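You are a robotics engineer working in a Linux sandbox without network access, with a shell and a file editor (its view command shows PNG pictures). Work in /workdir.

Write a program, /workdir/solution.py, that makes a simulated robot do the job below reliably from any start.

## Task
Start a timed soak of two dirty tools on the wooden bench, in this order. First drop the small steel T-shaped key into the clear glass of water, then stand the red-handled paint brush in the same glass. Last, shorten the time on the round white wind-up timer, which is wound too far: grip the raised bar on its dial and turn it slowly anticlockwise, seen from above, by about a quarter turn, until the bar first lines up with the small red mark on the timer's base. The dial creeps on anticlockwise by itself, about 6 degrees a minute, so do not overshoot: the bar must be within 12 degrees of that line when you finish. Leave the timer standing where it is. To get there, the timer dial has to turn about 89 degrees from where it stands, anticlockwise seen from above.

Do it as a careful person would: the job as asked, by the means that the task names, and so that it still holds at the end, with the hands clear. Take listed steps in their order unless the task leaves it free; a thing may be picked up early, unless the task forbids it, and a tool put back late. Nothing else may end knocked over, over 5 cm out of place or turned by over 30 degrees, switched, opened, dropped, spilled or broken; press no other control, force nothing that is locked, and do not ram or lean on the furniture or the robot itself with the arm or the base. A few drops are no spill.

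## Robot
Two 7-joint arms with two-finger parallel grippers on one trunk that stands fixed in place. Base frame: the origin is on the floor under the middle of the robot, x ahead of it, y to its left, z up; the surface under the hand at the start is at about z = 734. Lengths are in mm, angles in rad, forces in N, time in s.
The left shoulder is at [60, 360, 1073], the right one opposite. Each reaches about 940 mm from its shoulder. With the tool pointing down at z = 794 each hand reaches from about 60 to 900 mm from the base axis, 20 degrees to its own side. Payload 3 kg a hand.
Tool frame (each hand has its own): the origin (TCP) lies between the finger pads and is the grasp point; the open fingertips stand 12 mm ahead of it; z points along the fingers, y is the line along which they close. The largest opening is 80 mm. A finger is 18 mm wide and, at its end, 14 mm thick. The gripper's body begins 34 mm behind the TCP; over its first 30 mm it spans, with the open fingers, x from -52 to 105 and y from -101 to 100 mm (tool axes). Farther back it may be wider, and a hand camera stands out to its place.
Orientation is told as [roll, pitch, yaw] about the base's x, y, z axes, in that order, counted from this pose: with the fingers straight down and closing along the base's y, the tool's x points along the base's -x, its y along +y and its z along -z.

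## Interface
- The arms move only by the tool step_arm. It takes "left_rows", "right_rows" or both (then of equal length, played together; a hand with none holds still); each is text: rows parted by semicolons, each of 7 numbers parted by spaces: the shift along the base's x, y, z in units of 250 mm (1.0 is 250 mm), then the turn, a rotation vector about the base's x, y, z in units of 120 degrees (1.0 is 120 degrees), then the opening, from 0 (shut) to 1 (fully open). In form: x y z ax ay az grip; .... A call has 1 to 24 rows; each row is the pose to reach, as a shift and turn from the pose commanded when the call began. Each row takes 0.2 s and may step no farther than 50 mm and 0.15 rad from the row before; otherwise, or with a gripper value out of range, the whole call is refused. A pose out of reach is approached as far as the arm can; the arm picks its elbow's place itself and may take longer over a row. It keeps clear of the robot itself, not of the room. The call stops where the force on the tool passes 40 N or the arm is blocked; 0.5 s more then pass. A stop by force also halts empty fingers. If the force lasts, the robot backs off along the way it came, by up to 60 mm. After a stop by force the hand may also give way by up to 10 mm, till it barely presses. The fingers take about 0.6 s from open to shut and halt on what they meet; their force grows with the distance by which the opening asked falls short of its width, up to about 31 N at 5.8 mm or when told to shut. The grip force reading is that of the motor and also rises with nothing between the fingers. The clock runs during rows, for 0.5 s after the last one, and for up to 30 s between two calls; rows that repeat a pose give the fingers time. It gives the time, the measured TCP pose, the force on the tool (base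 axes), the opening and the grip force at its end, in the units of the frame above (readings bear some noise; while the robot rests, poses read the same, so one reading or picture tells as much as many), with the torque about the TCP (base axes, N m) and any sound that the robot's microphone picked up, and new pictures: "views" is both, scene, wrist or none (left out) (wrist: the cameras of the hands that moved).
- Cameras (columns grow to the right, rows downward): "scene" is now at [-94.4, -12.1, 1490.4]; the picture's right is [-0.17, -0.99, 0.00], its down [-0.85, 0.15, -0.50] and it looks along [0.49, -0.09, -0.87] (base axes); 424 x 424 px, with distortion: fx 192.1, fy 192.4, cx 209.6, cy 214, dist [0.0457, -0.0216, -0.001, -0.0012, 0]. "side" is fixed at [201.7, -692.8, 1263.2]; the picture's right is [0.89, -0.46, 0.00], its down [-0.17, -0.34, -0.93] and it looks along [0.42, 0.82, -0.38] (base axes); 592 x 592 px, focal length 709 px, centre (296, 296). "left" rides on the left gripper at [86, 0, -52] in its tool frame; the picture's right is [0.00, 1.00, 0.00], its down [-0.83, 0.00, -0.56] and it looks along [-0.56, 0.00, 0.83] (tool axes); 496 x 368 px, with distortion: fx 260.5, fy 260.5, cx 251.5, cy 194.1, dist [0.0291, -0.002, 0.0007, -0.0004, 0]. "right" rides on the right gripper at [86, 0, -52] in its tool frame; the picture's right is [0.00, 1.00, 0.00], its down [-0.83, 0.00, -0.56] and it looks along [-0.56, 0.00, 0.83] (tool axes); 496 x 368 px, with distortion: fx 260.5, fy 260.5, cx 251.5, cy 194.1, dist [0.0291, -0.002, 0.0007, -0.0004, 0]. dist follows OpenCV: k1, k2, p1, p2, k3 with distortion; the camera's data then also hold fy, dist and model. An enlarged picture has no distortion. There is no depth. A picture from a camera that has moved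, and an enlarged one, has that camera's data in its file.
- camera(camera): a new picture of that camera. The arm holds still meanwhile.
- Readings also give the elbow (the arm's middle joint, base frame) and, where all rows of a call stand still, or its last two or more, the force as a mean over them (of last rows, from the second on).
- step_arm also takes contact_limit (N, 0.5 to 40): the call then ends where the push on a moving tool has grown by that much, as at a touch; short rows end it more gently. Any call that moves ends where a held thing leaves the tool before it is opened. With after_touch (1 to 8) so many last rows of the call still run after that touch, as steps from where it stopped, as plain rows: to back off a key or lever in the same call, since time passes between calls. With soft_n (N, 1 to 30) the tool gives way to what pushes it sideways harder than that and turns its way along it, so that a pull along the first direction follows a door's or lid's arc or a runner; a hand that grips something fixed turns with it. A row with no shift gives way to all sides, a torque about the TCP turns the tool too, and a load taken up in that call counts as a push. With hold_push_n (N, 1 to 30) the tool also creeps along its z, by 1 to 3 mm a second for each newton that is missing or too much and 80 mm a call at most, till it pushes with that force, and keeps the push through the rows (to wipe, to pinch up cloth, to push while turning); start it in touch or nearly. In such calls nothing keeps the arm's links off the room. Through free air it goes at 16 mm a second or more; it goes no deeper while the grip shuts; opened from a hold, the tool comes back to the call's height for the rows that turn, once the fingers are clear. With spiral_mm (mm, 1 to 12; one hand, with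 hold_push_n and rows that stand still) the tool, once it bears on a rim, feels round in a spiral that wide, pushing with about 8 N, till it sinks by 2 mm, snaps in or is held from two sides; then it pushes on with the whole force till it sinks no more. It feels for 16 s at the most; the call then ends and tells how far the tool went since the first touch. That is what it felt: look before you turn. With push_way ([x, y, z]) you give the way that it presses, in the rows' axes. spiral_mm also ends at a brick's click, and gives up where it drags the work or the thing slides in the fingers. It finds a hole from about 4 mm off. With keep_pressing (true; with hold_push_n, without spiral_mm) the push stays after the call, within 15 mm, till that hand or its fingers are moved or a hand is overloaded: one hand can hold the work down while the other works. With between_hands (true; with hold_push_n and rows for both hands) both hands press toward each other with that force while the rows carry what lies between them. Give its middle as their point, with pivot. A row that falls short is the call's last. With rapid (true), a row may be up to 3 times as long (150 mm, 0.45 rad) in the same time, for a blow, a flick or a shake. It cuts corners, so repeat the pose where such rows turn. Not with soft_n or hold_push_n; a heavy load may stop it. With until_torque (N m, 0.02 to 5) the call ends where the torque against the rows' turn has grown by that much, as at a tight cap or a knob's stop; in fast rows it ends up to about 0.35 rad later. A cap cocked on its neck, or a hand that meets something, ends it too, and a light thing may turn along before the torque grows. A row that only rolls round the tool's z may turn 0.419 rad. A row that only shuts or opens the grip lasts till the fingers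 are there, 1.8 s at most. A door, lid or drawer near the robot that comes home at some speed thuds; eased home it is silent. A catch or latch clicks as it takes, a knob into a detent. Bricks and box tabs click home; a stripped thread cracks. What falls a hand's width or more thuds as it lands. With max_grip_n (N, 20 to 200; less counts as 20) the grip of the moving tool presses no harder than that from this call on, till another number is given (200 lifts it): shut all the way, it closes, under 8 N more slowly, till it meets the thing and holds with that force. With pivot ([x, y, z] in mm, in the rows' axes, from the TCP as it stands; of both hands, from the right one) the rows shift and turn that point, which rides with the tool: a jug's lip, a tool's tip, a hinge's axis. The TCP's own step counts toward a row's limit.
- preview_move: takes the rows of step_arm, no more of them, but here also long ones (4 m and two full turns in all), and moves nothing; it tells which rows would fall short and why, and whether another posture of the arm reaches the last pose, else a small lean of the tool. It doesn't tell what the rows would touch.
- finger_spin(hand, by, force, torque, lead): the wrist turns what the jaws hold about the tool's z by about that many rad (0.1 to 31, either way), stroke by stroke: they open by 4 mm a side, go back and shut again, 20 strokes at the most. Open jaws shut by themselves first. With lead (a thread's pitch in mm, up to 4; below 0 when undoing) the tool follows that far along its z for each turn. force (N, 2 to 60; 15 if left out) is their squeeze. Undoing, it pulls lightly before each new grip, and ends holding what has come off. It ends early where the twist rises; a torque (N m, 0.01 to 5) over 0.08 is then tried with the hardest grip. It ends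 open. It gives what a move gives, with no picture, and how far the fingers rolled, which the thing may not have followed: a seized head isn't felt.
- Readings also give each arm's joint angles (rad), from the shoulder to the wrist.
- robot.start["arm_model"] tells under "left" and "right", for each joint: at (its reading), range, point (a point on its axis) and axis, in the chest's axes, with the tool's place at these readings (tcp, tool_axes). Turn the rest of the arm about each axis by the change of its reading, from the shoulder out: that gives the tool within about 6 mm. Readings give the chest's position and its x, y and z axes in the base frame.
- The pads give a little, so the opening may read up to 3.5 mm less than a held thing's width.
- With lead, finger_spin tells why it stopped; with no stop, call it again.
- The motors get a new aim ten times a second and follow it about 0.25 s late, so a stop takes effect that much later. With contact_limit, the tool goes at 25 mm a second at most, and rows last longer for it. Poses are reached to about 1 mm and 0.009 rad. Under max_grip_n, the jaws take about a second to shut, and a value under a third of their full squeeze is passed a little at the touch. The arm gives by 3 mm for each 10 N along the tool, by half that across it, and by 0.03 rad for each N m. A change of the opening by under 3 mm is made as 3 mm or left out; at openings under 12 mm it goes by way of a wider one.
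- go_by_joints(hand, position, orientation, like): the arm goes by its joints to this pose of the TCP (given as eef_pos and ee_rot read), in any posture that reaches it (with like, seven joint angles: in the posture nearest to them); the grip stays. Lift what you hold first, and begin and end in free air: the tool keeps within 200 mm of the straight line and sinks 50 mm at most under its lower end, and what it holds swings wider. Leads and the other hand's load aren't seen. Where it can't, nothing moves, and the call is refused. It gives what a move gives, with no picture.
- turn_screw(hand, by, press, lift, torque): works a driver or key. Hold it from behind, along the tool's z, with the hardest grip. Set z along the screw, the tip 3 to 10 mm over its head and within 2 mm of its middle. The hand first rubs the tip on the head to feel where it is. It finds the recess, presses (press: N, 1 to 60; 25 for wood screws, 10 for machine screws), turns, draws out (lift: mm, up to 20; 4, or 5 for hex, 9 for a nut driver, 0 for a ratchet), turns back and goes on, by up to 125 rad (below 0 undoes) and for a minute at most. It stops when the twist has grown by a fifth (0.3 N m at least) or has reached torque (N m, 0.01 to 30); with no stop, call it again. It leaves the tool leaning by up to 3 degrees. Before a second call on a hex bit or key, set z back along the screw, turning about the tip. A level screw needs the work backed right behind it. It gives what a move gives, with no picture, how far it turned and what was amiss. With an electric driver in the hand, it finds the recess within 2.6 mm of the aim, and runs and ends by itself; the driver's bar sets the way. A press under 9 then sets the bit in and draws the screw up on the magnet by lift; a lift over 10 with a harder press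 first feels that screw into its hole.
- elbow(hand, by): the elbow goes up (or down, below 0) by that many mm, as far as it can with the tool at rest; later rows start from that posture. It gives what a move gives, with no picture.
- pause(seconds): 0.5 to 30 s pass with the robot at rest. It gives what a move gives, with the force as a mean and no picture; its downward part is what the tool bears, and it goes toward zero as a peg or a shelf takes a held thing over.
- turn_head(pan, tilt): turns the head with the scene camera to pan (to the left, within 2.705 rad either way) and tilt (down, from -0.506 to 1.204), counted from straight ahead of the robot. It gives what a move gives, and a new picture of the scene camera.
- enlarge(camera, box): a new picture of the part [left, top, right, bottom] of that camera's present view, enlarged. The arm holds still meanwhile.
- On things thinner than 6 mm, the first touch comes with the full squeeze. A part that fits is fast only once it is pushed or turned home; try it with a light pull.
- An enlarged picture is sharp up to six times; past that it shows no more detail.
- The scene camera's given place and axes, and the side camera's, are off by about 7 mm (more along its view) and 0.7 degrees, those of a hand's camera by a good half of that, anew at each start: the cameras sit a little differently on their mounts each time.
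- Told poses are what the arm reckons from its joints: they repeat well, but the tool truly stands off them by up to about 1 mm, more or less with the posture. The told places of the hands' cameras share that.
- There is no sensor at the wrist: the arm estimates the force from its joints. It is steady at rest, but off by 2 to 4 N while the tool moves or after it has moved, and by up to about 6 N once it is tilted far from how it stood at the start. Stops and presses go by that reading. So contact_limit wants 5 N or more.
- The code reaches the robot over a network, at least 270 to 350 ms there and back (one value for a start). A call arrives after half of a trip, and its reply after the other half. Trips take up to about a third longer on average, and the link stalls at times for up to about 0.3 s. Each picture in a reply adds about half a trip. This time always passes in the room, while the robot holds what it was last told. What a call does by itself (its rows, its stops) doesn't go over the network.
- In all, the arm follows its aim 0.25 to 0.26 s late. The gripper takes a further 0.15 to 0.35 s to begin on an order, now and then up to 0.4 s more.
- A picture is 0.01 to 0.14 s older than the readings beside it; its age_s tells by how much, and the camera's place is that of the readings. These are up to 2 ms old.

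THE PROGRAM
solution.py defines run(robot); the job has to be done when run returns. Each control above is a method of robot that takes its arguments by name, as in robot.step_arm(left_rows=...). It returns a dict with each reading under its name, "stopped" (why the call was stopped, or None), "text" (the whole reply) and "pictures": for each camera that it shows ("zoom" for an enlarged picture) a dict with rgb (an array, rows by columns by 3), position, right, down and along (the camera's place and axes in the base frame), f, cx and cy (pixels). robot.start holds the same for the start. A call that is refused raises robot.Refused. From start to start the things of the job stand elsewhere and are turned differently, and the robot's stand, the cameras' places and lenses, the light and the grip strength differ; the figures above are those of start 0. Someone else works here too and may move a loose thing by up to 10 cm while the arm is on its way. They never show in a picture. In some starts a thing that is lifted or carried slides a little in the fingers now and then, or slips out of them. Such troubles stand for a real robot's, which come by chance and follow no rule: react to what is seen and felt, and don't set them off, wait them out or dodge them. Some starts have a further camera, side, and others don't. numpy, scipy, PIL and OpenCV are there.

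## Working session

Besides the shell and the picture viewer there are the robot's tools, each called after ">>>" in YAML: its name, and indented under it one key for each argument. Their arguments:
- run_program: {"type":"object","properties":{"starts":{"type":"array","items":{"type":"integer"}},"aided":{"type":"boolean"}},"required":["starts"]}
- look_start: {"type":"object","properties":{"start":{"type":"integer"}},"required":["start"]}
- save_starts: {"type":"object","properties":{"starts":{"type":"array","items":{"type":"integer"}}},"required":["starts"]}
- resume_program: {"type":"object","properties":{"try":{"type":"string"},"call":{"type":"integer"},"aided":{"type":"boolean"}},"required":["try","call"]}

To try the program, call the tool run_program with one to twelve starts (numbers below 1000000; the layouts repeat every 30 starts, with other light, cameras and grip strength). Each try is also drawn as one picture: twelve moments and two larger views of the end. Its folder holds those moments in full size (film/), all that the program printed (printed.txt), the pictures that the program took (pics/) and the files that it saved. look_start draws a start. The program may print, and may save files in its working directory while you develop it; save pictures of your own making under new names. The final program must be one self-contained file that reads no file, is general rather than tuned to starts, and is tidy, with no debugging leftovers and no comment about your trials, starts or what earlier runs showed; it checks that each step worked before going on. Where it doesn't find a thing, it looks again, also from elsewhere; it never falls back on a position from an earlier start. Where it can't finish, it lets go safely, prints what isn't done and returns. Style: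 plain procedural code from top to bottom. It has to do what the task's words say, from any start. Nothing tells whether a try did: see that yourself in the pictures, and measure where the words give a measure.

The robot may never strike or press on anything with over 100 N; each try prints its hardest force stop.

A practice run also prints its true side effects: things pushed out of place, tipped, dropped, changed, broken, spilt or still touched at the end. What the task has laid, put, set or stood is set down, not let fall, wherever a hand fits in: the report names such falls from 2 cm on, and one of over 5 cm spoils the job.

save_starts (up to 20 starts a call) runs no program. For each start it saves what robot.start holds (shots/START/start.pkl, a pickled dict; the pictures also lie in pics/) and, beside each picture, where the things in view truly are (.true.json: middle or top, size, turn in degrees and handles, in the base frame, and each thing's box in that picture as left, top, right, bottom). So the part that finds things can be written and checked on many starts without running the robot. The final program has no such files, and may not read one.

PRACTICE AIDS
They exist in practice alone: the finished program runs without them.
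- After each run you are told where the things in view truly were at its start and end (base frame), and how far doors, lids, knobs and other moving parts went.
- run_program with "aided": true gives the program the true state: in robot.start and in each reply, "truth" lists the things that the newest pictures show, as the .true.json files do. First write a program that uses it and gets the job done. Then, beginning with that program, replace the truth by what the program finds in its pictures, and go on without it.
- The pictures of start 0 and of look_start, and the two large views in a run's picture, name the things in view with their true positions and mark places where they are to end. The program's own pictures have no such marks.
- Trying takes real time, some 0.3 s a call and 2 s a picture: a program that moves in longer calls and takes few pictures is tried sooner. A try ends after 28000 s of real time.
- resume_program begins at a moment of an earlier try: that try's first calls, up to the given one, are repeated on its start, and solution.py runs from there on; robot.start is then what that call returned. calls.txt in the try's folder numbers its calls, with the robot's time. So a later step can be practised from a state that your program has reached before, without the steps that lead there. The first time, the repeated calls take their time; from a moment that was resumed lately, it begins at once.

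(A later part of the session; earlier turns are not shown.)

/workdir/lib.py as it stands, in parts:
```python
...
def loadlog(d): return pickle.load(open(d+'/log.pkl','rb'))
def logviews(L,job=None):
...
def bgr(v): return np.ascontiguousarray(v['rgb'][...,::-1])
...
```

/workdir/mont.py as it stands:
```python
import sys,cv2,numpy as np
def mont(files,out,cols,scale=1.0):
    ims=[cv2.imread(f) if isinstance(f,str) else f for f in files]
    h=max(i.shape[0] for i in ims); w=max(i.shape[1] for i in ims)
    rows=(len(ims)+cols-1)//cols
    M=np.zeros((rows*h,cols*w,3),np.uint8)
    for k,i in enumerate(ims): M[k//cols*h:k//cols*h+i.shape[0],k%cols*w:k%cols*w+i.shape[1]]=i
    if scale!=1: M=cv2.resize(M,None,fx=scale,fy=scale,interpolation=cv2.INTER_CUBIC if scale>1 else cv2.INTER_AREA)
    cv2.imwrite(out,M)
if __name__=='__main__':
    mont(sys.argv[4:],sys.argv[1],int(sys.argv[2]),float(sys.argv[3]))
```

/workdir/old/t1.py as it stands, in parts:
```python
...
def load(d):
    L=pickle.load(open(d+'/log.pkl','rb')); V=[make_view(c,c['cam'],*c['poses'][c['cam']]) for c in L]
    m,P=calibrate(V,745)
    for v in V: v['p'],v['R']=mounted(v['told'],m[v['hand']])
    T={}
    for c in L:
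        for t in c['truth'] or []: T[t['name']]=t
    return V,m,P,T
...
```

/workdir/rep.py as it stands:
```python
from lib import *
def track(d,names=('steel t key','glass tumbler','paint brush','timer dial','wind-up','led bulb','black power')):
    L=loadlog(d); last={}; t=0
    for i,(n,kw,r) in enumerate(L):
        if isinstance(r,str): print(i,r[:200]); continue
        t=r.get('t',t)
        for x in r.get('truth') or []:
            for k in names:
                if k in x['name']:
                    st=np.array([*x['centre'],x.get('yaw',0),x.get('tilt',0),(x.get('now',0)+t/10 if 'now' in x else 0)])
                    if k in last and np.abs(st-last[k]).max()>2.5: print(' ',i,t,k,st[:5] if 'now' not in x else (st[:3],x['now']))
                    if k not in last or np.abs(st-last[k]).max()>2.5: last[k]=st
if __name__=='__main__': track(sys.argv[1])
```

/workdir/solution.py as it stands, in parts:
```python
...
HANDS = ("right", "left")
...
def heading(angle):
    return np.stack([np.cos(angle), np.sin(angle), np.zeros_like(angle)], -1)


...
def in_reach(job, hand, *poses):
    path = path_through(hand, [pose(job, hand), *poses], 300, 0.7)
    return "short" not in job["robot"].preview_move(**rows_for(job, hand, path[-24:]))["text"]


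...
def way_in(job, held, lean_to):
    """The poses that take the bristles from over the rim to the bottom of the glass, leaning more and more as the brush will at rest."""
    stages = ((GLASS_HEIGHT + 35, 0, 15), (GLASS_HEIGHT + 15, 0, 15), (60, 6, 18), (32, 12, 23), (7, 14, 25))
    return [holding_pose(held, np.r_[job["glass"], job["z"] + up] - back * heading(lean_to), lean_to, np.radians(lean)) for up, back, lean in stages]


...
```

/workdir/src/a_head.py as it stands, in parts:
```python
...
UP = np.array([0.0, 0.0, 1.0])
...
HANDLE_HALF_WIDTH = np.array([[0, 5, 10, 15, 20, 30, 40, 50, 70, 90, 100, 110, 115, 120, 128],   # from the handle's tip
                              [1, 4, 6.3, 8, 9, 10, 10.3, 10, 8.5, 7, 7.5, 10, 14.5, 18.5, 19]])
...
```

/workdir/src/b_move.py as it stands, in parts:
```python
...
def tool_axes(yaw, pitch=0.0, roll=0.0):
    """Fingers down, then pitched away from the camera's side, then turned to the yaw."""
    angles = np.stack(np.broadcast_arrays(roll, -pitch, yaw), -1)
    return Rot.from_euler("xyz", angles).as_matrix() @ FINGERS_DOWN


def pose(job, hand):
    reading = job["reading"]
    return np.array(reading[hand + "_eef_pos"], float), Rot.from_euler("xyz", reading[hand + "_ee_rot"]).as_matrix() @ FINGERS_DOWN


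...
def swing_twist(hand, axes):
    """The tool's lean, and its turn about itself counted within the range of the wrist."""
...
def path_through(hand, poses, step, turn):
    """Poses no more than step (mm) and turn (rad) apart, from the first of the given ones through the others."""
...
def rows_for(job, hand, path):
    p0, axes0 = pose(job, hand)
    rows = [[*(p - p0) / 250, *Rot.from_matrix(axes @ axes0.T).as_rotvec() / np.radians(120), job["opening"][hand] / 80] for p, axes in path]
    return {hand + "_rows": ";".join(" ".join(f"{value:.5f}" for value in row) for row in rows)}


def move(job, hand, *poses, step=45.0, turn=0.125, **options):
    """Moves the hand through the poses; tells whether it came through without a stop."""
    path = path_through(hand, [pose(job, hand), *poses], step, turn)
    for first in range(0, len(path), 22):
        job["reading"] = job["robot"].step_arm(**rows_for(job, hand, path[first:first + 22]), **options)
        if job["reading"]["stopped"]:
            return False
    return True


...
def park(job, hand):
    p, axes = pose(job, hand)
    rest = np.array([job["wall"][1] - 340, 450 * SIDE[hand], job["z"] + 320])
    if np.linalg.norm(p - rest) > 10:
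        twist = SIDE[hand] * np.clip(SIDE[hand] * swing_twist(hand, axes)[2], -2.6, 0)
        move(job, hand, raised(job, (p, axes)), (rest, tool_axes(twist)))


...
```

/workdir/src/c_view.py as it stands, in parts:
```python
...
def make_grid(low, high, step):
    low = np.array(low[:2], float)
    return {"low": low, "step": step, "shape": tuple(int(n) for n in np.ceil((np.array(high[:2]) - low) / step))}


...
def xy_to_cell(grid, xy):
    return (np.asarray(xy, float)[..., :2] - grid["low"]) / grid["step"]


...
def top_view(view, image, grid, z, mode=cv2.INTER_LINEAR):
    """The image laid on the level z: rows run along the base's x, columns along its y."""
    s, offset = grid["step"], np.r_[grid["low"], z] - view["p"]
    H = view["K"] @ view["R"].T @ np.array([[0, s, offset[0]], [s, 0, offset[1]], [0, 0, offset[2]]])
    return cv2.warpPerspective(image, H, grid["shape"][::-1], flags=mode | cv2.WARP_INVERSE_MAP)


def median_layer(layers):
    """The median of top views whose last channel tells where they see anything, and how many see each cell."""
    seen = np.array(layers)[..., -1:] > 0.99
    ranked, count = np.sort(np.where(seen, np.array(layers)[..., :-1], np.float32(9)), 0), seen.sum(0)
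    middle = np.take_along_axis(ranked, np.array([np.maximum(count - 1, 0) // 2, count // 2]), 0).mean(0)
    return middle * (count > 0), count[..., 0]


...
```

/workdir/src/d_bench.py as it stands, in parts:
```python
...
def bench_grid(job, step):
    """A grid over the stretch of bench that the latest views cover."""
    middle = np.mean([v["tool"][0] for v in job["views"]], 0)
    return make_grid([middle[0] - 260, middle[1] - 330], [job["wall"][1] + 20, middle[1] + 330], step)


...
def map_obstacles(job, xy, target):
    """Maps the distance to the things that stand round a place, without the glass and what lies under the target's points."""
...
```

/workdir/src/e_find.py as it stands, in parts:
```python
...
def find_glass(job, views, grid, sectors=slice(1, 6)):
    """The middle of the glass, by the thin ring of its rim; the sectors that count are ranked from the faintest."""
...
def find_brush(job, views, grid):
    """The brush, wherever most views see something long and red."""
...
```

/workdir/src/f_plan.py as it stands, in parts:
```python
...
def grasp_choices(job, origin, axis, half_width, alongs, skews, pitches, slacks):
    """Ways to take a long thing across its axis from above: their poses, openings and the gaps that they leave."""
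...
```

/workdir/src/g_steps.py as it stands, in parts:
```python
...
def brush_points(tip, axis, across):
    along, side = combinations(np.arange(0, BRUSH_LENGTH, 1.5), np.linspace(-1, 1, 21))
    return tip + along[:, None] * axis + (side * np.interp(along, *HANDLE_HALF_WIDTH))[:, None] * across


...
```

```bash
cd /workdir && for d in runs/013_*; do echo == $d; cat $d/notes.txt; python3 rep.py $d | cut -c1-120 | head -40; done
```

```text
== runs/013_start110

KEY t46 [733,33,739] [0.87]; r m-0 s7 try1; a-4 s-20 p0 y61 o25 r2; seen [-0,-0] [0.86]; touch -1.0; w 0.0 F 21.9; SURVEY glass 0; 
KEY t130 [796,51,739] [0.88]; r m7 s1; a4 s-40 p-18 y-137 o39 r13; touch 0.1 none; w 4.7 F 28.5; SURVEY glass 0; 
KEY t201 [784,31,739] [0.85]; l m11 s11 try2; a4 s-10 p-18 y225 o27 r12; touch 0.2; w 4.9 F 28.4; glass [-0,-0] [0.68]; drop [0,-45] r25; rim [-1,-1] [0.74]; in [-2,-2] [0.85]; 
BRUSH t242 [607,115,743] [0.68]; end [122,213,7]; r m5 s41; a24 s16 p0 y48 o33 r4; seen 1.7 [0.94]; touch -0.9 none; w 17.9 F 27.7; glass [0,1] [0.74]; lean 75; watch 115; held [-9,-7,2] [0.69]; rim [-1,-0] [0.74]; PUT BACK
  34 72.5 steel t key [796.  51. 738. -97.   0.]
  72 147.9 steel t key [ 799.   51.  738. -136.    0.]
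  73 150.0 steel t key [ 798.   51.  765. -137.    2.]
  74 151.8 steel t key [785.  33. 738.  55. 179.]
  75 155.9 steel t key [785.  32. 736.  55. 176.]
  110 224.8 steel t key [784.  33. 737.  44. 176.]
  111 226.9 steel t key [784.  33. 766.  45. 176.]
  112 228.7 steel t key [784.  33. 862.  45. 178.]
  113 230.9 steel t key [626. -20. 898.  45. 168.]
  115 233.5 steel t key [654.   9. 863.  45. 151.]
  116 235.7 steel t key [654.   7. 827.  45. 151.]
  118 237.8 steel t key [651.   5. 748.  43. 176.]
  130 268.2 paint brush [682. 182. 744.  43.   2.]
  131 270.3 paint brush [683. 182. 773.  43.   2.]
  132 273.7 paint brush [ 682.  181. 1032.   43.    2.]
  133 275.5 paint brush [ 728.   82. 1028.   44.    2.]
  136 281.6 paint brush [ 590.   74. 1032.  159.   39.]
  137 286.2 paint brush [ 657.   30.  950. -110.   76.]
  143 293.9 paint brush [657.  34. 940. -90.  74.]
  144 295.1 paint brush [664.  32. 941. -71.  74.]
145 REFUSED row 1 steps farther than a row can; nothing moved
  147 300.2 paint brush [667.  31. 961. -65.  71.]
148 REFUSED row 1 steps farther than a row can; nothing moved
== runs/013_start150

KEY t46 [635,-59,739] [0.86]; r m4 s80; a-4 s-40 p-18 y45 o39 r10; seen [-0,-1] [0.87]; touch 0.3; w 5.1 F 20.0; glass [-0,1] [0.62]; drop [0,-45] r24; rim [1,-0] [0.83]; in [-1,0] [0.85]; 
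BRUSH t92 [507,15,741] [0.78]; end [130,174,11]; r m4 s133; a19 s24 p-15 y55 o32 r4; seen 2.1 [0.95]; touch 0.3; w 16.7 F 20.3; [0.95]; SURVEY glass 0; 
BRUSH t170 [514,10,739] [0.88]; end [83,228,8]; r m5 s150; a19 s4 p-10 y58 o25 r4; touch 0.1; w 17.3 F 20.3; glass [-0,0] [0.7]; lean 75; watch 115; held [-10,1,46] [0.81]; rim [0,-0] [0.7]; held [-3,1,-0] [0.74]; rim [1,-0] [0.76]; low 0 none; held [4,-5,-17] [0.6]; rim [2,1] [0.46]; end [-12,-25,19]; [0.94]; end [-20,-16,32]; 
DIAL t247 [667,-163] [53,117]; r m28 s155; q0 p0 sh1.0 r14; touch -0.8; w 4.9; T 0.06 F [1.0, -1.8, 31.0] z-2.3; F [0.0, -1.3, 30.8] z-2.3; 
DIAL t286 [667,-163] [115,118]
  35 74.8 steel t key [639. -60. 738.  44.   2.]
  36 76.9 steel t key [639. -60. 767.  44.   2.]
  37 78.7 steel t key [639. -60. 863.  44.   2.]
  38 80.5 steel t key [573. -31. 899.  45.  10.]
  40 83.2 steel t key [546. -57. 862.  45.  30.]
  41 85.5 steel t key [546. -57. 826.  45.  30.]
  43 87.4 steel t key [544. -59. 750.  43.   0.]
  54 112.2 paint brush [573.  91. 746.  53.   3.]
  55 114.0 paint brush [571.  90. 741.  54.   1.]
  91 197.6 paint brush [572.  90. 770.  54.   1.]
  92 201.0 paint brush [ 569.   94. 1019.   57.    5.]
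  93 202.5 paint brush [ 606.   38. 1022.   57.    3.]
  98 209.3 paint brush [ 472.    7. 1023.  165.   46.]
  99 216.3 paint brush [558. -15. 947. -50.  89.]
  105 223.7 paint brush [548. -31. 958. -92.  73.]
  109 226.8 paint brush [544. -28. 940. -88.  73.]
  110 232.2 paint brush [544. -31. 836. -95.  59.]
  115 236.5 paint brush [ 554.  -25.  830. -103.   54.]
  129 274.1 timer dial (array([ 670., -162.,  763.]), 194.9)
  129 274.1 wind-up [ 670. -162.  747.  -62.    0.]
  130 276.0 timer dial (array([ 670., -162.,  763.]), 183.4)
```

```bash
cd /workdir && cat > calls.py <<'EOF'
from lib import *
L=loadlog(sys.argv[1]); a,b=int(sys.argv[2]),int(sys.argv[3]); key=sys.argv[4] if len(sys.argv)>4 else None
for i in range(a,min(b+1,len(L))):
    n,kw,r=L[i]
    if isinstance(r,str): print(i,r); continue
    h='left' if 'left_rows' in kw or kw.get('camera')=='left' else 'right'
    if n=='step_arm':
        job={'reading':r}; p,A=pose(job,h)
        T=[t for t in r.get('truth') or [] if key and key in t['name']]
        print(i,r['t'],h[0],len(kw[h+'_rows'].split(';')),p,np.degrees(swing_twist(h,A)).round(),'w',r[h+'_gripper_width'],'j7',r[h+'_joint angles'][6],(r['stopped'] or '')[:70],*([((np.array(T[0]['centre'])-p)@A),T[0]['yaw'],T[0]['tilt']] if T else []))
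    else: print(i,n,kw.get('camera',''),r['text'][:150] if n=='preview_move' else '')
EOF
python3 calls.py runs/013_start110 128 148 brush; python3 calls.py runs/013_start110 71 75 't key'; python3 calls.py runs/013_start150 52 56 brush;  python3 calls.py runs/013_start150 90 117 brush
```

```text
128 265.8 r 13 [626.5 128.9 746.8] [ 0. -0. 48.] w 33.5 j7 0.117  [-71.6 -22.    6. ] 31.0 0
129 266.8 r 1 [626.6 128.9 746.8] [ 0. -0. 48.] w 33.5 j7 0.119  [-71.5 -21.9   6.1] 31.0 0
130 268.2 r 1 [626.2 128.5 746.8] [ 0. -0. 47.] w 17.9 j7 0.119  [-77.1  -5.    3. ] 43.0 2
131 270.3 r 6 [626.8 128.1 775.9] [-0.  0. 47.] w 17.9 j7 0.115  [-77.7  -5.    2.7] 43.0 2
132 273.7 r 13 [ 626.4  127.7 1035. ] [-0.  0. 48.] w 17.9 j7 0.052  [-76.9  -5.1   2.8] 43.0 2
133 275.5 r 5 [ 672.8   28.6 1035.7] [-3.  3. 48.] w 17.9 j7 -0.101  [-77.   -5.2   2.5] 44.0 2
134 camera right 
135 preview_move  every row is in reach
136 281.6 r 22 [ 663.8   43.4 1030.4] [ 38.  -9. 159.] w 17.4 j7 -2.018  [-79.7  -0.6   6.3] 159.0 39
137 286.2 r 19 [ 662.8   43.5 1028.3] [ 72. -20. 255.] w 17.4 j7 -3.634  [-79.4  -1.8   6.2] -110.0 76
138 preview_move  every row is in reach
139 290.9 l 14 [ 518.5  118.  1075. ] [-11. -14. -40.] w 80.1 j7 -0.733  [-116.4   20.7  169. ] -111.0 76
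140 camera left 
141 camera right 
142 enlarge left 
143 293.9 r 2 [ 655.8   52.  1017.6] [  70.  -19. -100.] w 17.4 j7 -3.649  [-79.4  -1.6   6.4] -90.0 74
144 295.1 r 22 [ 653.8   53.1 1017.4] [ 70. -20. -94.] w 17.4 j7 -3.648  [-79.7  -1.3   5.9] -71.0 74
145 REFUSED row 1 steps farther than a row can; nothing moved
146 298.8 l 9 [ 553.2  449.1 1054.8] [ -0.   0. -40.] w 80.1 j7 -1.009  [-352.  -247.1  115.8] -71.0 74
147 300.2 r 22 [ 650.7   56.5 1035.2] [ 67. -20. -89.] w 17.4 j7 -3.637  [-79.8  -1.1   6.9] -65.0 71
148 REFUSED row 1 steps farther than a row can; nothing moved
71 146.3 r 1 [795.4  47.2 748.9] [ 12. -13. 224.] w 39.8 j7 -3.187  [-0.4 -2.3 11.3] -97.0 0
72 147.9 r 1 [795.8  47.3 750.4] [ 13. -13. 224.] w 4.7 j7 -3.185  [ 0.7 -0.4 13.3] -136.0 0
73 150.0 r 6 [795.5  47.2 777.3] [ 12. -13. 223.] w 4.7 j7 -3.129  [ 0.4 -1.1 13.1] -137.0 2
74 151.8 r 5 [794.8  47.2 875.2] [ 12. -13. 223.] w 0.0 j7 -3.093 stopped in row 5 (right hand): the held thing left the tool; the comma [-58.    3.4 125.5] 55.0 179
75 155.9 r 16 [ 552.7 -449.  1055.3] [  0.   0. 149.] w 0.0 j7 -2.375  [ -47.2 -531.4  320.5] 55.0 176
52 109.8 r 13 [523.7  25.2 748.7] [-12.   8.  55.] w 32.1 j7 -0.044 stopped in row 13 (right hand): the force on the tool changed by as mu [-71.5 -32.  -11. ] 31.0 0
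53 110.8 r 1 [523.8  25.3 749.8] [-12.   8.  55.] w 32.1 j7 -0.044  [-71.6 -32.   -9.7] 31.0 0
54 112.2 r 1 [523.8  25.3 749.6] [-12.   9.  55.] w 16.7 j7 -0.051  [-80.1  -2.9 -17.9] 53.0 3
55 114.0 r 6 [523.7  25.5 777.6] [-12.   8.  55.] w 0.0 j7 -0.052 stopped in row 6 (right hand): the held thing left the tool; the comma [-86.7  -2.   14.9] 54.0 1
56 117.5 r 13 [ 523.4   24.9 1034.7] [-12.   8.  55.] w 0.0 j7 -0.154  [-153.4   -1.1  263.1] 54.0 1
90 195.4 r 1 [525.3  25.3 749.1] [-8.  5. 58.] w 17.3 j7 -0.079  [-79.3  -4.9  -5.6] 54.0 1
91 197.6 r 6 [525.2  25.1 778.7] [-8.  5. 58.] w 17.3 j7 -0.091  [-80.1  -5.7  -5.3] 54.0 1
92 201.0 r 13 [ 525.2   25.9 1035.6] [-8.  5. 59.] w 17.0 j7 -0.218  [-82.6  -2.1   2.4] 57.0 5
93 202.5 r 3 [ 561.1  -31.8 1035.1] [-4.  2. 59.] w 16.7 j7 -0.361  [-83.7  -2.    7.2] 57.0 3
94 camera right 
95 preview_move  right hand would fall short: row 6, 7, 8 (row 6: joint 2, 5 at its end (1 is at the shoulder); short by 1.0 mm and 0.227 rad; another posture of the a
96 preview_move  right hand would fall short: row 9 (row 9: joint 6 at its end (1 is at the shoulder); short by 106.0 mm and 0.209 rad; another posture of the arm reac
97 preview_move  every row is in reach
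98 209.3 r 22 [ 554.7  -21.3 1034.1] [ 44. -11. 167.] w 16.2 j7 -3.335  [-87.2   1.4  12.7] 165.0 46
99 216.3 r 18 [ 554.3  -22.  1034.5] [ 83. -22. 255.] w 16.2 j7 -3.576  [-86.8   1.6  13.8] -50.0 89
100 preview_move  every row is in reach
101 220.1 l 9 [ 411.2   55.7 1075.1] [-12. -14. -40.] w 79.9 j7 -0.079  [-110.2   40.8  170.7] -51.0 89
102 camera left 
103 camera right 
104 enlarge left 
105 223.7 r 4 [ 547.2  -13.  1044. ] [ 68. -19. 258.] w 16.2 j7 -3.311  [-86.9   1.1  13. ] -92.0 73
106 camera left 
107 camera right 
108 enlarge left 
109 226.8 r 2 [ 541.7   -8.9 1025.9] [ 67. -18. 259.] w 15.9 j7 -3.274  [-87.1   1.   12.8] -88.0 73
110 232.2 r 16 [546.4   6.9 915.5] [ 58. -16. 259.] w 15.9 j7 -3.279  [-87.8   0.9   7.6] -95.0 59
111 camera left 
112 camera right 
113 enlarge left 
114 235.1 r 1 [546.5   6.9 915.4] [ 58. -16. 259.] w 15.9 j7 -3.278  [-87.7   0.9   7.5] -95.0 59
115 236.5 r 1 [546.3   6.4 915.8] [ 58. -16. 259.] w 50.0 j7 -3.271  [-89.4   9.2  18.3] -103.0 54
116 239.3 r 6 [536.8 -29.9 994.6] [ 58. -16. 259.] w 50.0 j7 -3.353  [-138.8    5.1   90.1] -103.0 53
117 camera left 
```

```bash
cd /workdir && python3 -c "
from lib import *
L=loadlog('runs/013_start150'); job,V=logviews(L)
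ims=[cv2.resize(bgr(v),(496,368)) for v in V if 93<v['call']<119 and not (v['zoom'] and v['call']<110)]
print([v['call'] for v in V if 93<v['call']<119])
L=loadlog('runs/013_start110'); job,V=logviews(L)
ims+=[cv2.resize(bgr(v),(496,368)) for v in V if 134<v['call']<143][:3]
mont(ims,'view/m.png',4,0.9)
"
```

```text
[94, 102, 103, 104, 106, 107, 108, 111, 112, 113, 117]
```

View /workdir/view/m.png

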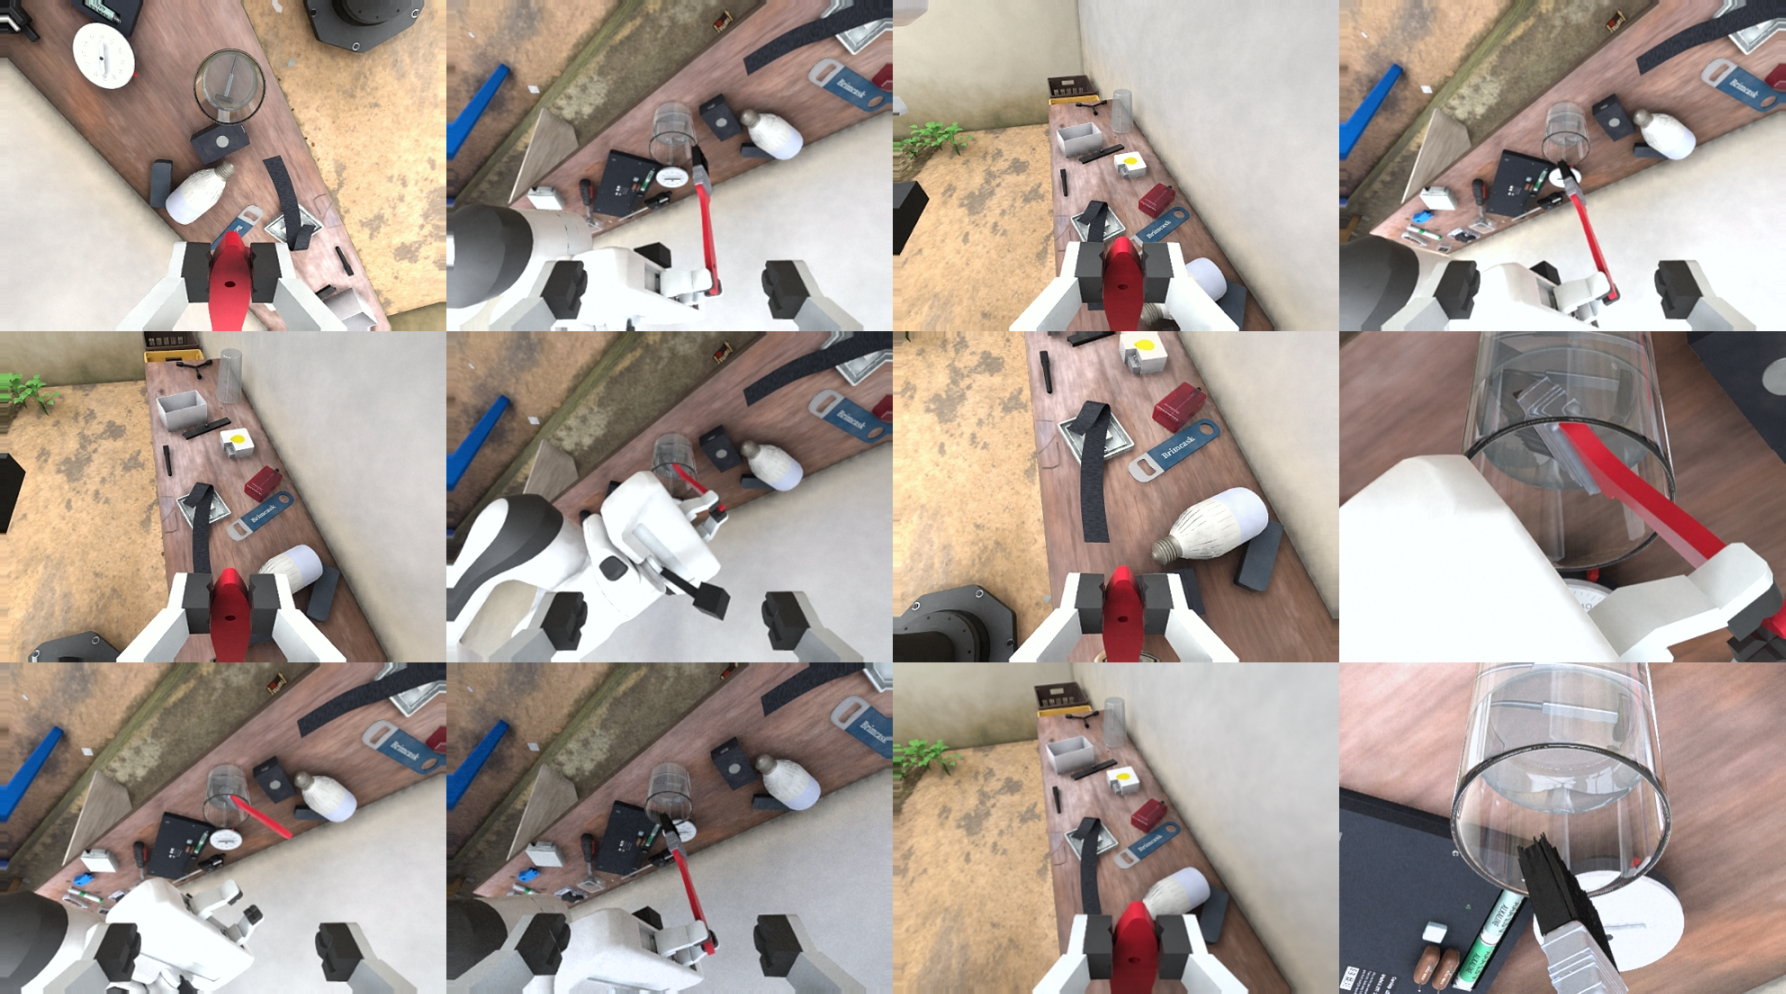

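```bash
cd /workdir && cat > u8.py <<'EOF'
from lib import *
ims=[]
for s in (34,39,44,48,50,57):
    job,views,T=pickle.load(open(f'view/d{s}.pkl','rb'))
    job['views']=views[:12]; job['handle']=[]
    g=bench_grid(job,1.0); job['glass']=find_glass(job,job['views'],g); brush=find_brush(job,job['views'],g); tip,axis,_=brush
    map_obstacles(job,(tip+50*axis)[:2],brush_points(*brush))
    c=grasp_choices(job,tip,axis,lambda a: np.interp(a,*HANDLE_HALF_WIDTH),range(19,70,5),range(-24,25,4),range(-20,21,5),[1.5,3,6])
    out=[]
    for a in range(19,70,5):
        m=(c['along']==a); n=np.flatnonzero(m)[c['room'][m].argmax()]; m0=m&(np.abs(c['skew'])<0.1)
        out.append('%d: %.1f(%.0f,%.0f) %.1f'%(a,c['room'][n],np.degrees(c['skew'][n]),np.degrees(c['pitch'][n]),c['room'][m0].max()))
    print(s,' | '.join(out))
    if s in(34,39,50):
        gr=make_grid(tip[:2]-[40,110],tip[:2]+[220,150],0.5)
        t,_=median_layer([top_view(v,np.dstack([v['rgb']/np.float32(255),v['mask']/np.float32(255)]).astype(np.float32),gr,job['z']+(10 if s==34 else 28)) for v in job['views']])
        im=np.ascontiguousarray((t[...,::-1]*255).astype(np.uint8))
        for a in range(0,200,10):
            for sg in(-1,1):
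                r,cc=xy_to_cell(gr,tip+a*axis+sg*np.interp(a,*HANDLE_HALF_WIDTH)*np.cross(UP,axis)); cv2.circle(im,(int(cc),int(r)),1 if a%50 else 3,(0,255,0),-1)
        ims.append(im[::-1,::-1])
mont(ims,'view/m.png',3)
EOF
python3 u8.py
```

```text
Traceback (most recent call last):
  File "/workdir/u8.py", line 7, in <module>
    map_obstacles(job,(tip+50*axis)[:2],brush_points(*brush))
    ~~~~~~~~~~~~~^^^^^^^^^^^^^^^^^^^^^^^^^^^^^^^^^^^^^^^^^^^^
  File "sol", line 427, in map_obstacles
KeyError: 'front'
```

View /workdir/view/m.png

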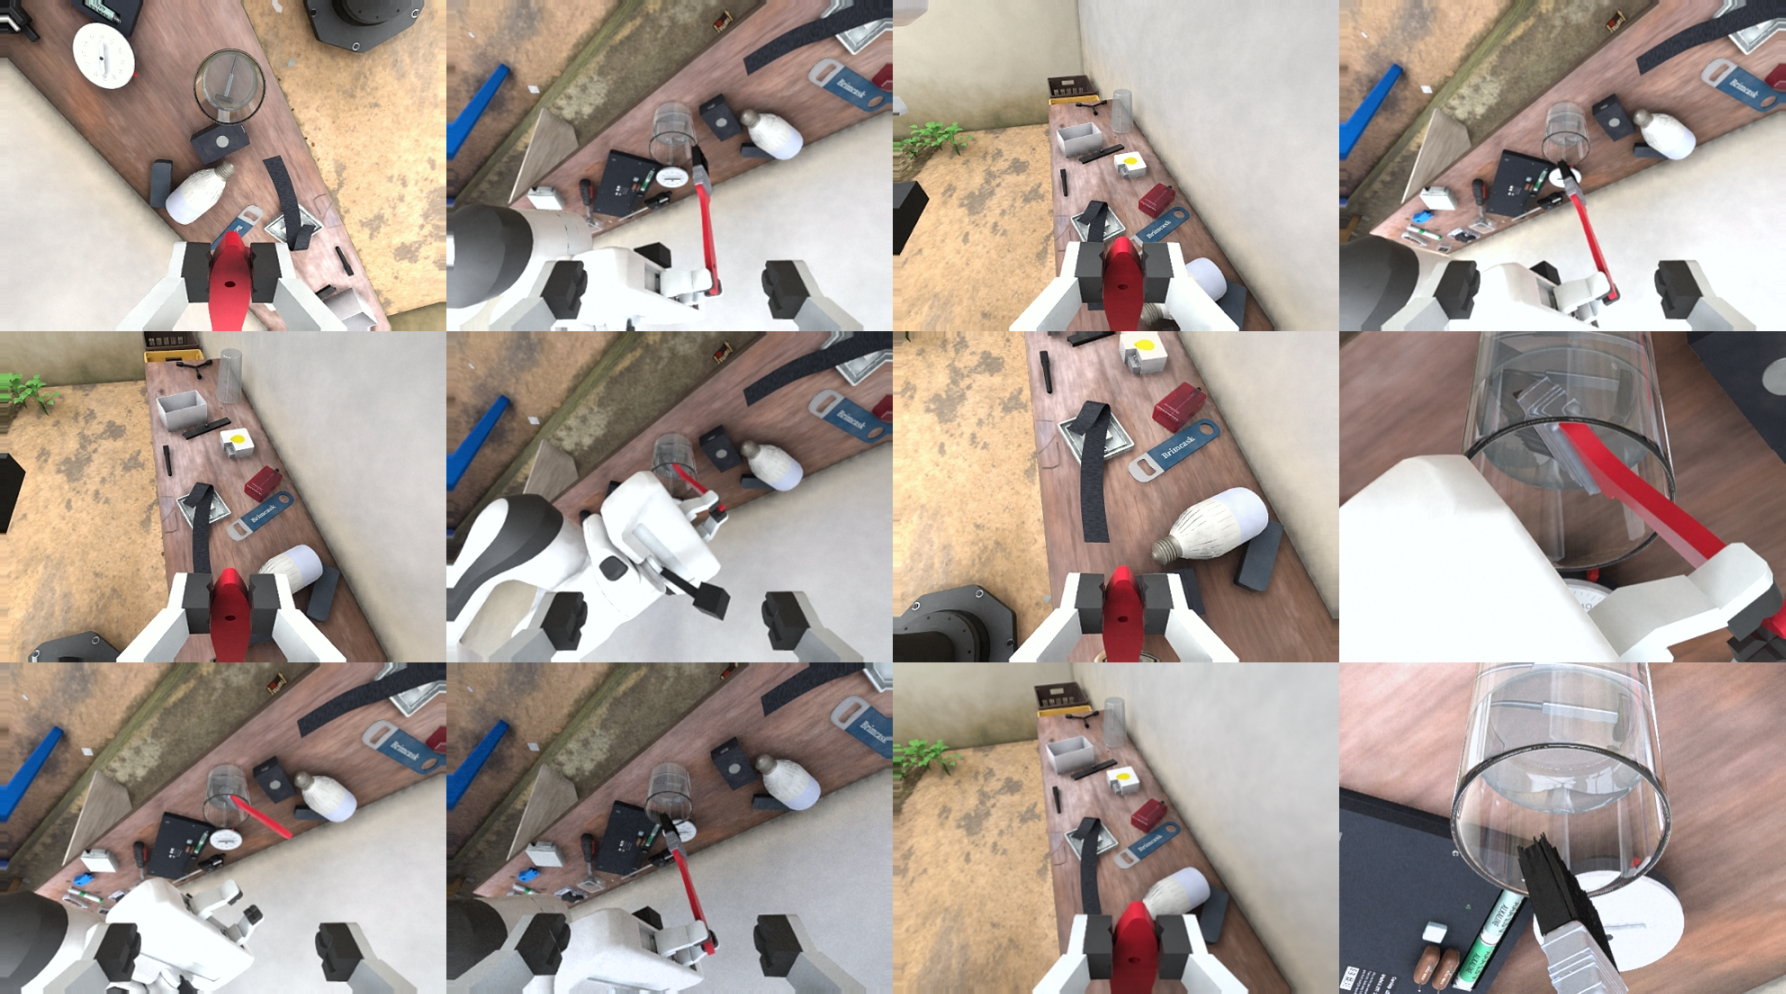

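```bash
cd /workdir && sed -i "s/job\['handle'\]=\[\]/job['handle']=[]; measure_bench(job)/" u8.py && python3 u8.py && python3 -c "
import cv2; im=cv2.imread('/workdir/view/m.png'); print(im.shape)"
```

```text
34 19: 4.5(20,-20) -15.2 | 24: 2.6(20,-10) -10.2 | 29: 1.4(12,-15) -5.3 | 34: -1.4(8,-10) -2.2 | 39: -2.9(0,-20) -2.9 | 44: -5.2(-4,-15) -5.2 | 49: -8.2(-8,-15) -8.2 | 54: -8.2(0,-5) -8.2 | 59: -8.2(0,0) -8.2 | 64: -8.2(-8,0) -8.2 | 69: -6.9(-4,0) -6.9
39 19: 6.8(4,-10) 6.8 | 24: 4.7(0,-10) 4.7 | 29: 2.6(-8,-15) 2.2 | 34: 2.2(4,5) 2.2 | 39: 0.8(-4,-5) 0.8 | 44: -2.2(-12,-5) -3.8 | 49: -4.1(-20,-10) -6.8 | 54: -6.2(-24,-15) -8.2 | 59: -8.2(-24,0) -8.2 | 64: -8.2(-8,0) -8.2 | 69: -6.8(-4,0) -6.8
44 19: 4.5(20,-20) -15.7 | 24: 2.6(20,-10) -10.7 | 29: 1.4(12,-15) -5.8 | 34: -1.9(8,-10) -2.2 | 39: -2.9(0,-20) -2.9 | 44: -5.8(-4,-15) -5.8 | 49: -8.2(-8,-20) -8.2 | 54: -8.2(0,-5) -8.2 | 59: -8.2(0,0) -8.2 | 64: -8.2(-8,0) -8.2 | 69: -7.5(-4,0) -7.5
48 19: 3.8(24,-10) -14.9 | 24: 2.6(20,-10) -10.0 | 29: 0.8(12,-20) -5.1 | 34: -2.2(4,-20) -2.2 | 39: -2.9(8,-5) -3.8 | 44: -5.0(-4,-15) -5.0 | 49: -6.8(-8,-15) -8.2 | 54: -8.2(0,0) -8.2 | 59: -8.2(0,0) -8.2 | 64: -8.2(-8,0) -8.2 | 69: -8.2(-8,-20) -8.2
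50 19: 7.0(12,-10) 2.2 | 24: 4.5(4,-20) 4.5 | 29: 4.0(4,-10) 4.0 | 34: 2.6(0,-10) 2.6 | 39: 0.8(-4,-15) 0.8 | 44: -2.2(-12,-15) -3.8 | 49: -3.8(-16,-10) -6.2 | 54: -5.2(-24,-15) -8.2 | 59: -7.5(-24,0) -8.2 | 64: -7.1(0,0) -7.1 | 69: -6.8(-4,-5) -6.8
57 19: 5.3(8,-5) 4.8 | 24: 4.5(4,-10) 4.5 | 29: 2.2(0,-10) 2.2 | 34: 0.8(0,-5) 0.8 | 39: -2.2(-8,-5) -2.2 | 44: -3.8(-16,-15) -3.8 | 49: -4.1(-24,-10) -7.1 | 54: -6.8(-24,0) -8.2 | 59: -8.2(0,0) -8.2 | 64: -8.2(-8,0) -8.2 | 69: -8.2(-16,0) -8.2
(520, 1560, 3)
```

View /workdir/view/m.png

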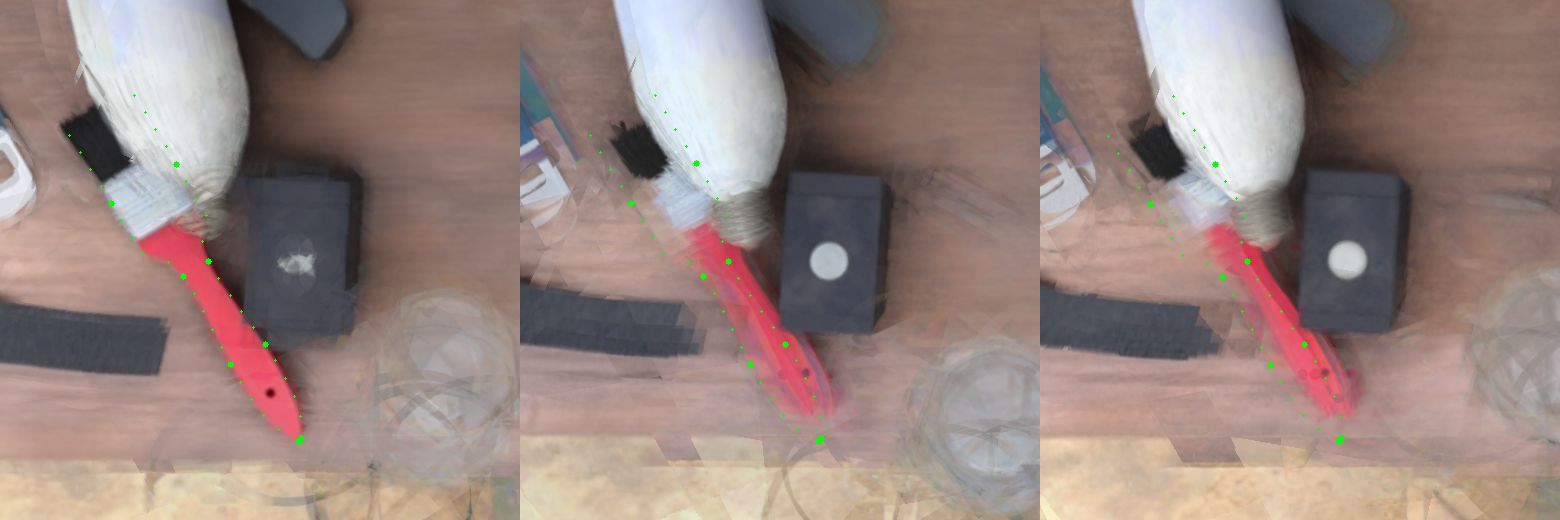

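```bash
cd /workdir && python3 - <<'EOF'
def sub(f,a,b,n=1):
    s=open(f).read(); assert s.count(a)>=1,(f,a); open(f,'w').write(s.replace(a,b) if n==0 else s.replace(a,b,n))
sub('src/b_move.py','''    path = path_through(hand, [pose(job, hand), *poses], step, turn)
    for first in range(0, len(path), 22):
        job["reading"] = job["robot"].step_arm(**rows_for(job, hand, path[first:first + 22]), **options)
        if job["reading"]["stopped"]:
            return False
    return True
''','''    while poses:
        path = path_through(hand, [pose(job, hand), *poses], step, turn)
        path, poses = path[:22], path[22:]
        job["reading"] = job["robot"].step_arm(**rows_for(job, hand, path), **options)
        p, axes = pose(job, hand)
        if job["reading"]["stopped"] or np.linalg.norm(p - path[-1][0]) > 20 or np.abs(axes - path[-1][1]).max() > 0.15:
            return False
    return True
''')
sub('src/b_move.py','tells whether it came through without a stop','tells whether it got there')
EOF
cat > x4.py <<'EOF'
def run(robot):
    job=dict(robot=robot,reading=robot.start,opening={'right':80.,'left':80.},z=734.,wall=(np.array([1.,0]),791.))
    for hand in HANDS:
        park(job,HANDS[hand=='right'])
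        for g in ((545,-58),(545,42),(645,-58),(645,42)):
            job['glass']=np.array(g,float)
            move(job,hand,(np.r_[g[0]+20,g[1]+30,1034.],tool_axes(np.radians(50))))
            line=''
            for pitch in (-15,10):
                d=heading(np.radians(0.))@tool_axes(0.,np.radians(pitch)); held=(-29*d,d,np.array([0,1.,0]))
                for lean in range(-180,180,15):
                    P=way_in(job,held,np.radians(float(lean)))
                    line+=('|' if lean%90==0 else '')+('#' if in_reach(job,hand,P[0],P[-1]) else '.')
                line+='  '
            print(hand[0],g,line)
EOF
cat src/[a-y]_*.py x4.py > solution.py
```

```text
(no output)
```

>>> run_program:
  starts: [0]
  aided: true

```text
start 0: the program ran to its end; ended at 131 s after 394 calls; force stops 0; side effects: none; picture: runs/014_start0/film.png
truly, at the start (base frame, mm): small steel t key middle [636.0, -59.0, 738.0], turned 86.0 degrees; glass tumbler middle [545.0, -58.0, 780.0], turned -90.0 degrees; medium red paint brush middle [591.0, 66.0, 741.0], turned 31.0 degrees; timer dial middle [667.0, -163.0, 763.0], turned to 268.8 degrees (shut 0.0, open 330.0); black webbing strap middle [566.0, 212.0, 743.0], its own corners [[564.0, 84.0, 735.0], [556.0, 244.0, 747.0], [537.0, 268.0, 741.0], [534.0, 91.0, 735.0]], 88% lying open; pale grey light switch middle [577.0, 248.0, 740.0], turned -73.0 degrees; big led bulb middle [670.0, 65.0, 766.0], turned -76.0 degrees; brown capacitor middle [640.0, -265.0, 757.0], turned -64.0 degrees; brown capacitor middle [649.0, -260.0, 757.0], turned -63.0 degrees; blue bottle opener middle [696.0, 207.0, 736.0], turned -150.0 degrees; red perfume bottle middle [721.0, 279.0, 749.0], turned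 35.0 degrees; keyboard power slider middle [626.0, -245.0, 751.0], slid to 0.0 (shut 0.0, open 5.0); green aaa battery middle [661.0, -250.0, 747.0], turned -63.0 degrees; grey aaa battery middle [641.0, -211.0, 747.0], turned -63.0 degrees; black keyboard middle [646.0, -321.0, 745.0], turned -63.0 degrees; round wind-up timer middle [667.0, -163.0, 747.0], turned -63.0 degrees
truly, at the end (base frame, mm): small steel t key middle [636.0, -59.0, 738.0], turned 86.0 degrees; glass tumbler middle [545.0, -58.0, 780.0], turned -90.0 degrees; medium red paint brush middle [591.0, 66.0, 741.0], turned 31.0 degrees; timer dial middle [667.0, -163.0, 763.0], turned to 255.7 degrees (shut 0.0, open 330.0); big led bulb middle [670.0, 65.0, 766.0], turned -76.0 degrees; black power adapter middle [601.0, 11.0, 749.0], turned 176.0 degrees; grey battery cover middle [740.0, 33.0, 741.0], turned -133.0 degrees; junction box lid middle [532.0, -509.0, 758.0], turned -134.0 degrees; white junction box middle [529.0, -505.0, 745.0], turned -134.0 degrees; blue bottle opener middle [696.0, 207.0, 736.0], turned -150.0 degrees; black webbing strap middle [566.0, 212.0, 743.0], its own corners [[564.0, 84.0, 735.0], [556.0, 244.0, 747.0], [537.0, 268.0, 741.0], [534.0, 91.0, 735.0]], 88% lying open; black and red screwdriver middle [611.0, -432.0, 749.0], turned -53.0 degrees; red perfume bottle middle [721.0, 279.0, 749.0], turned 35.0 degrees; pale grey light switch middle [577.0, 248.0, 740.0], turned -73.0 degrees; round wind-up timer middle [667.0, -163.0, 747.0], turned -63.0 degrees; blue plastic clip middle [549.0, -648.0, 744.0], turned -90.0 degrees
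truly, parts that move: timer dial turns from 0 (shut) to 330 (open) degrees: 268.8 at the start, 255.7 to 268.8 on the way, 255.7 at the end; keyboard power slider slides from 0 (shut) to 5 (open) mm: 0 at the start, 0 to 0 on the way, 0 at the end; clear case lid turns from 0 (shut) to 150 (open) degrees: -0 at the start, -0 to -0 on the way, -0 at the end
r (545, -58) |##..##|######|##..##|######  |######|######|######|######  
r (545, 42) |......|######|###..#|######  |#....#|######|######|######  
r (645, -58) |......|######|##..##|#####.  |.....#|######|######|######  
r (645, 42) |......|.#####|##..##|####..  |......|.#####|######|#####.  
l (545, -58) |.#####|#.....|....##|#.....  |######|#....#|....##|##....  
l (545, 42) |######|#..#..|.#..##|###...  |######|#....#|##..##|######  
l (645, -58) |...###|#..#..|....#.|......  |..####|#.....|....##|......  
l (645, 42) |..####|#..#..|.#..##|#.....  |.#####|#....#|##..##|##....
```

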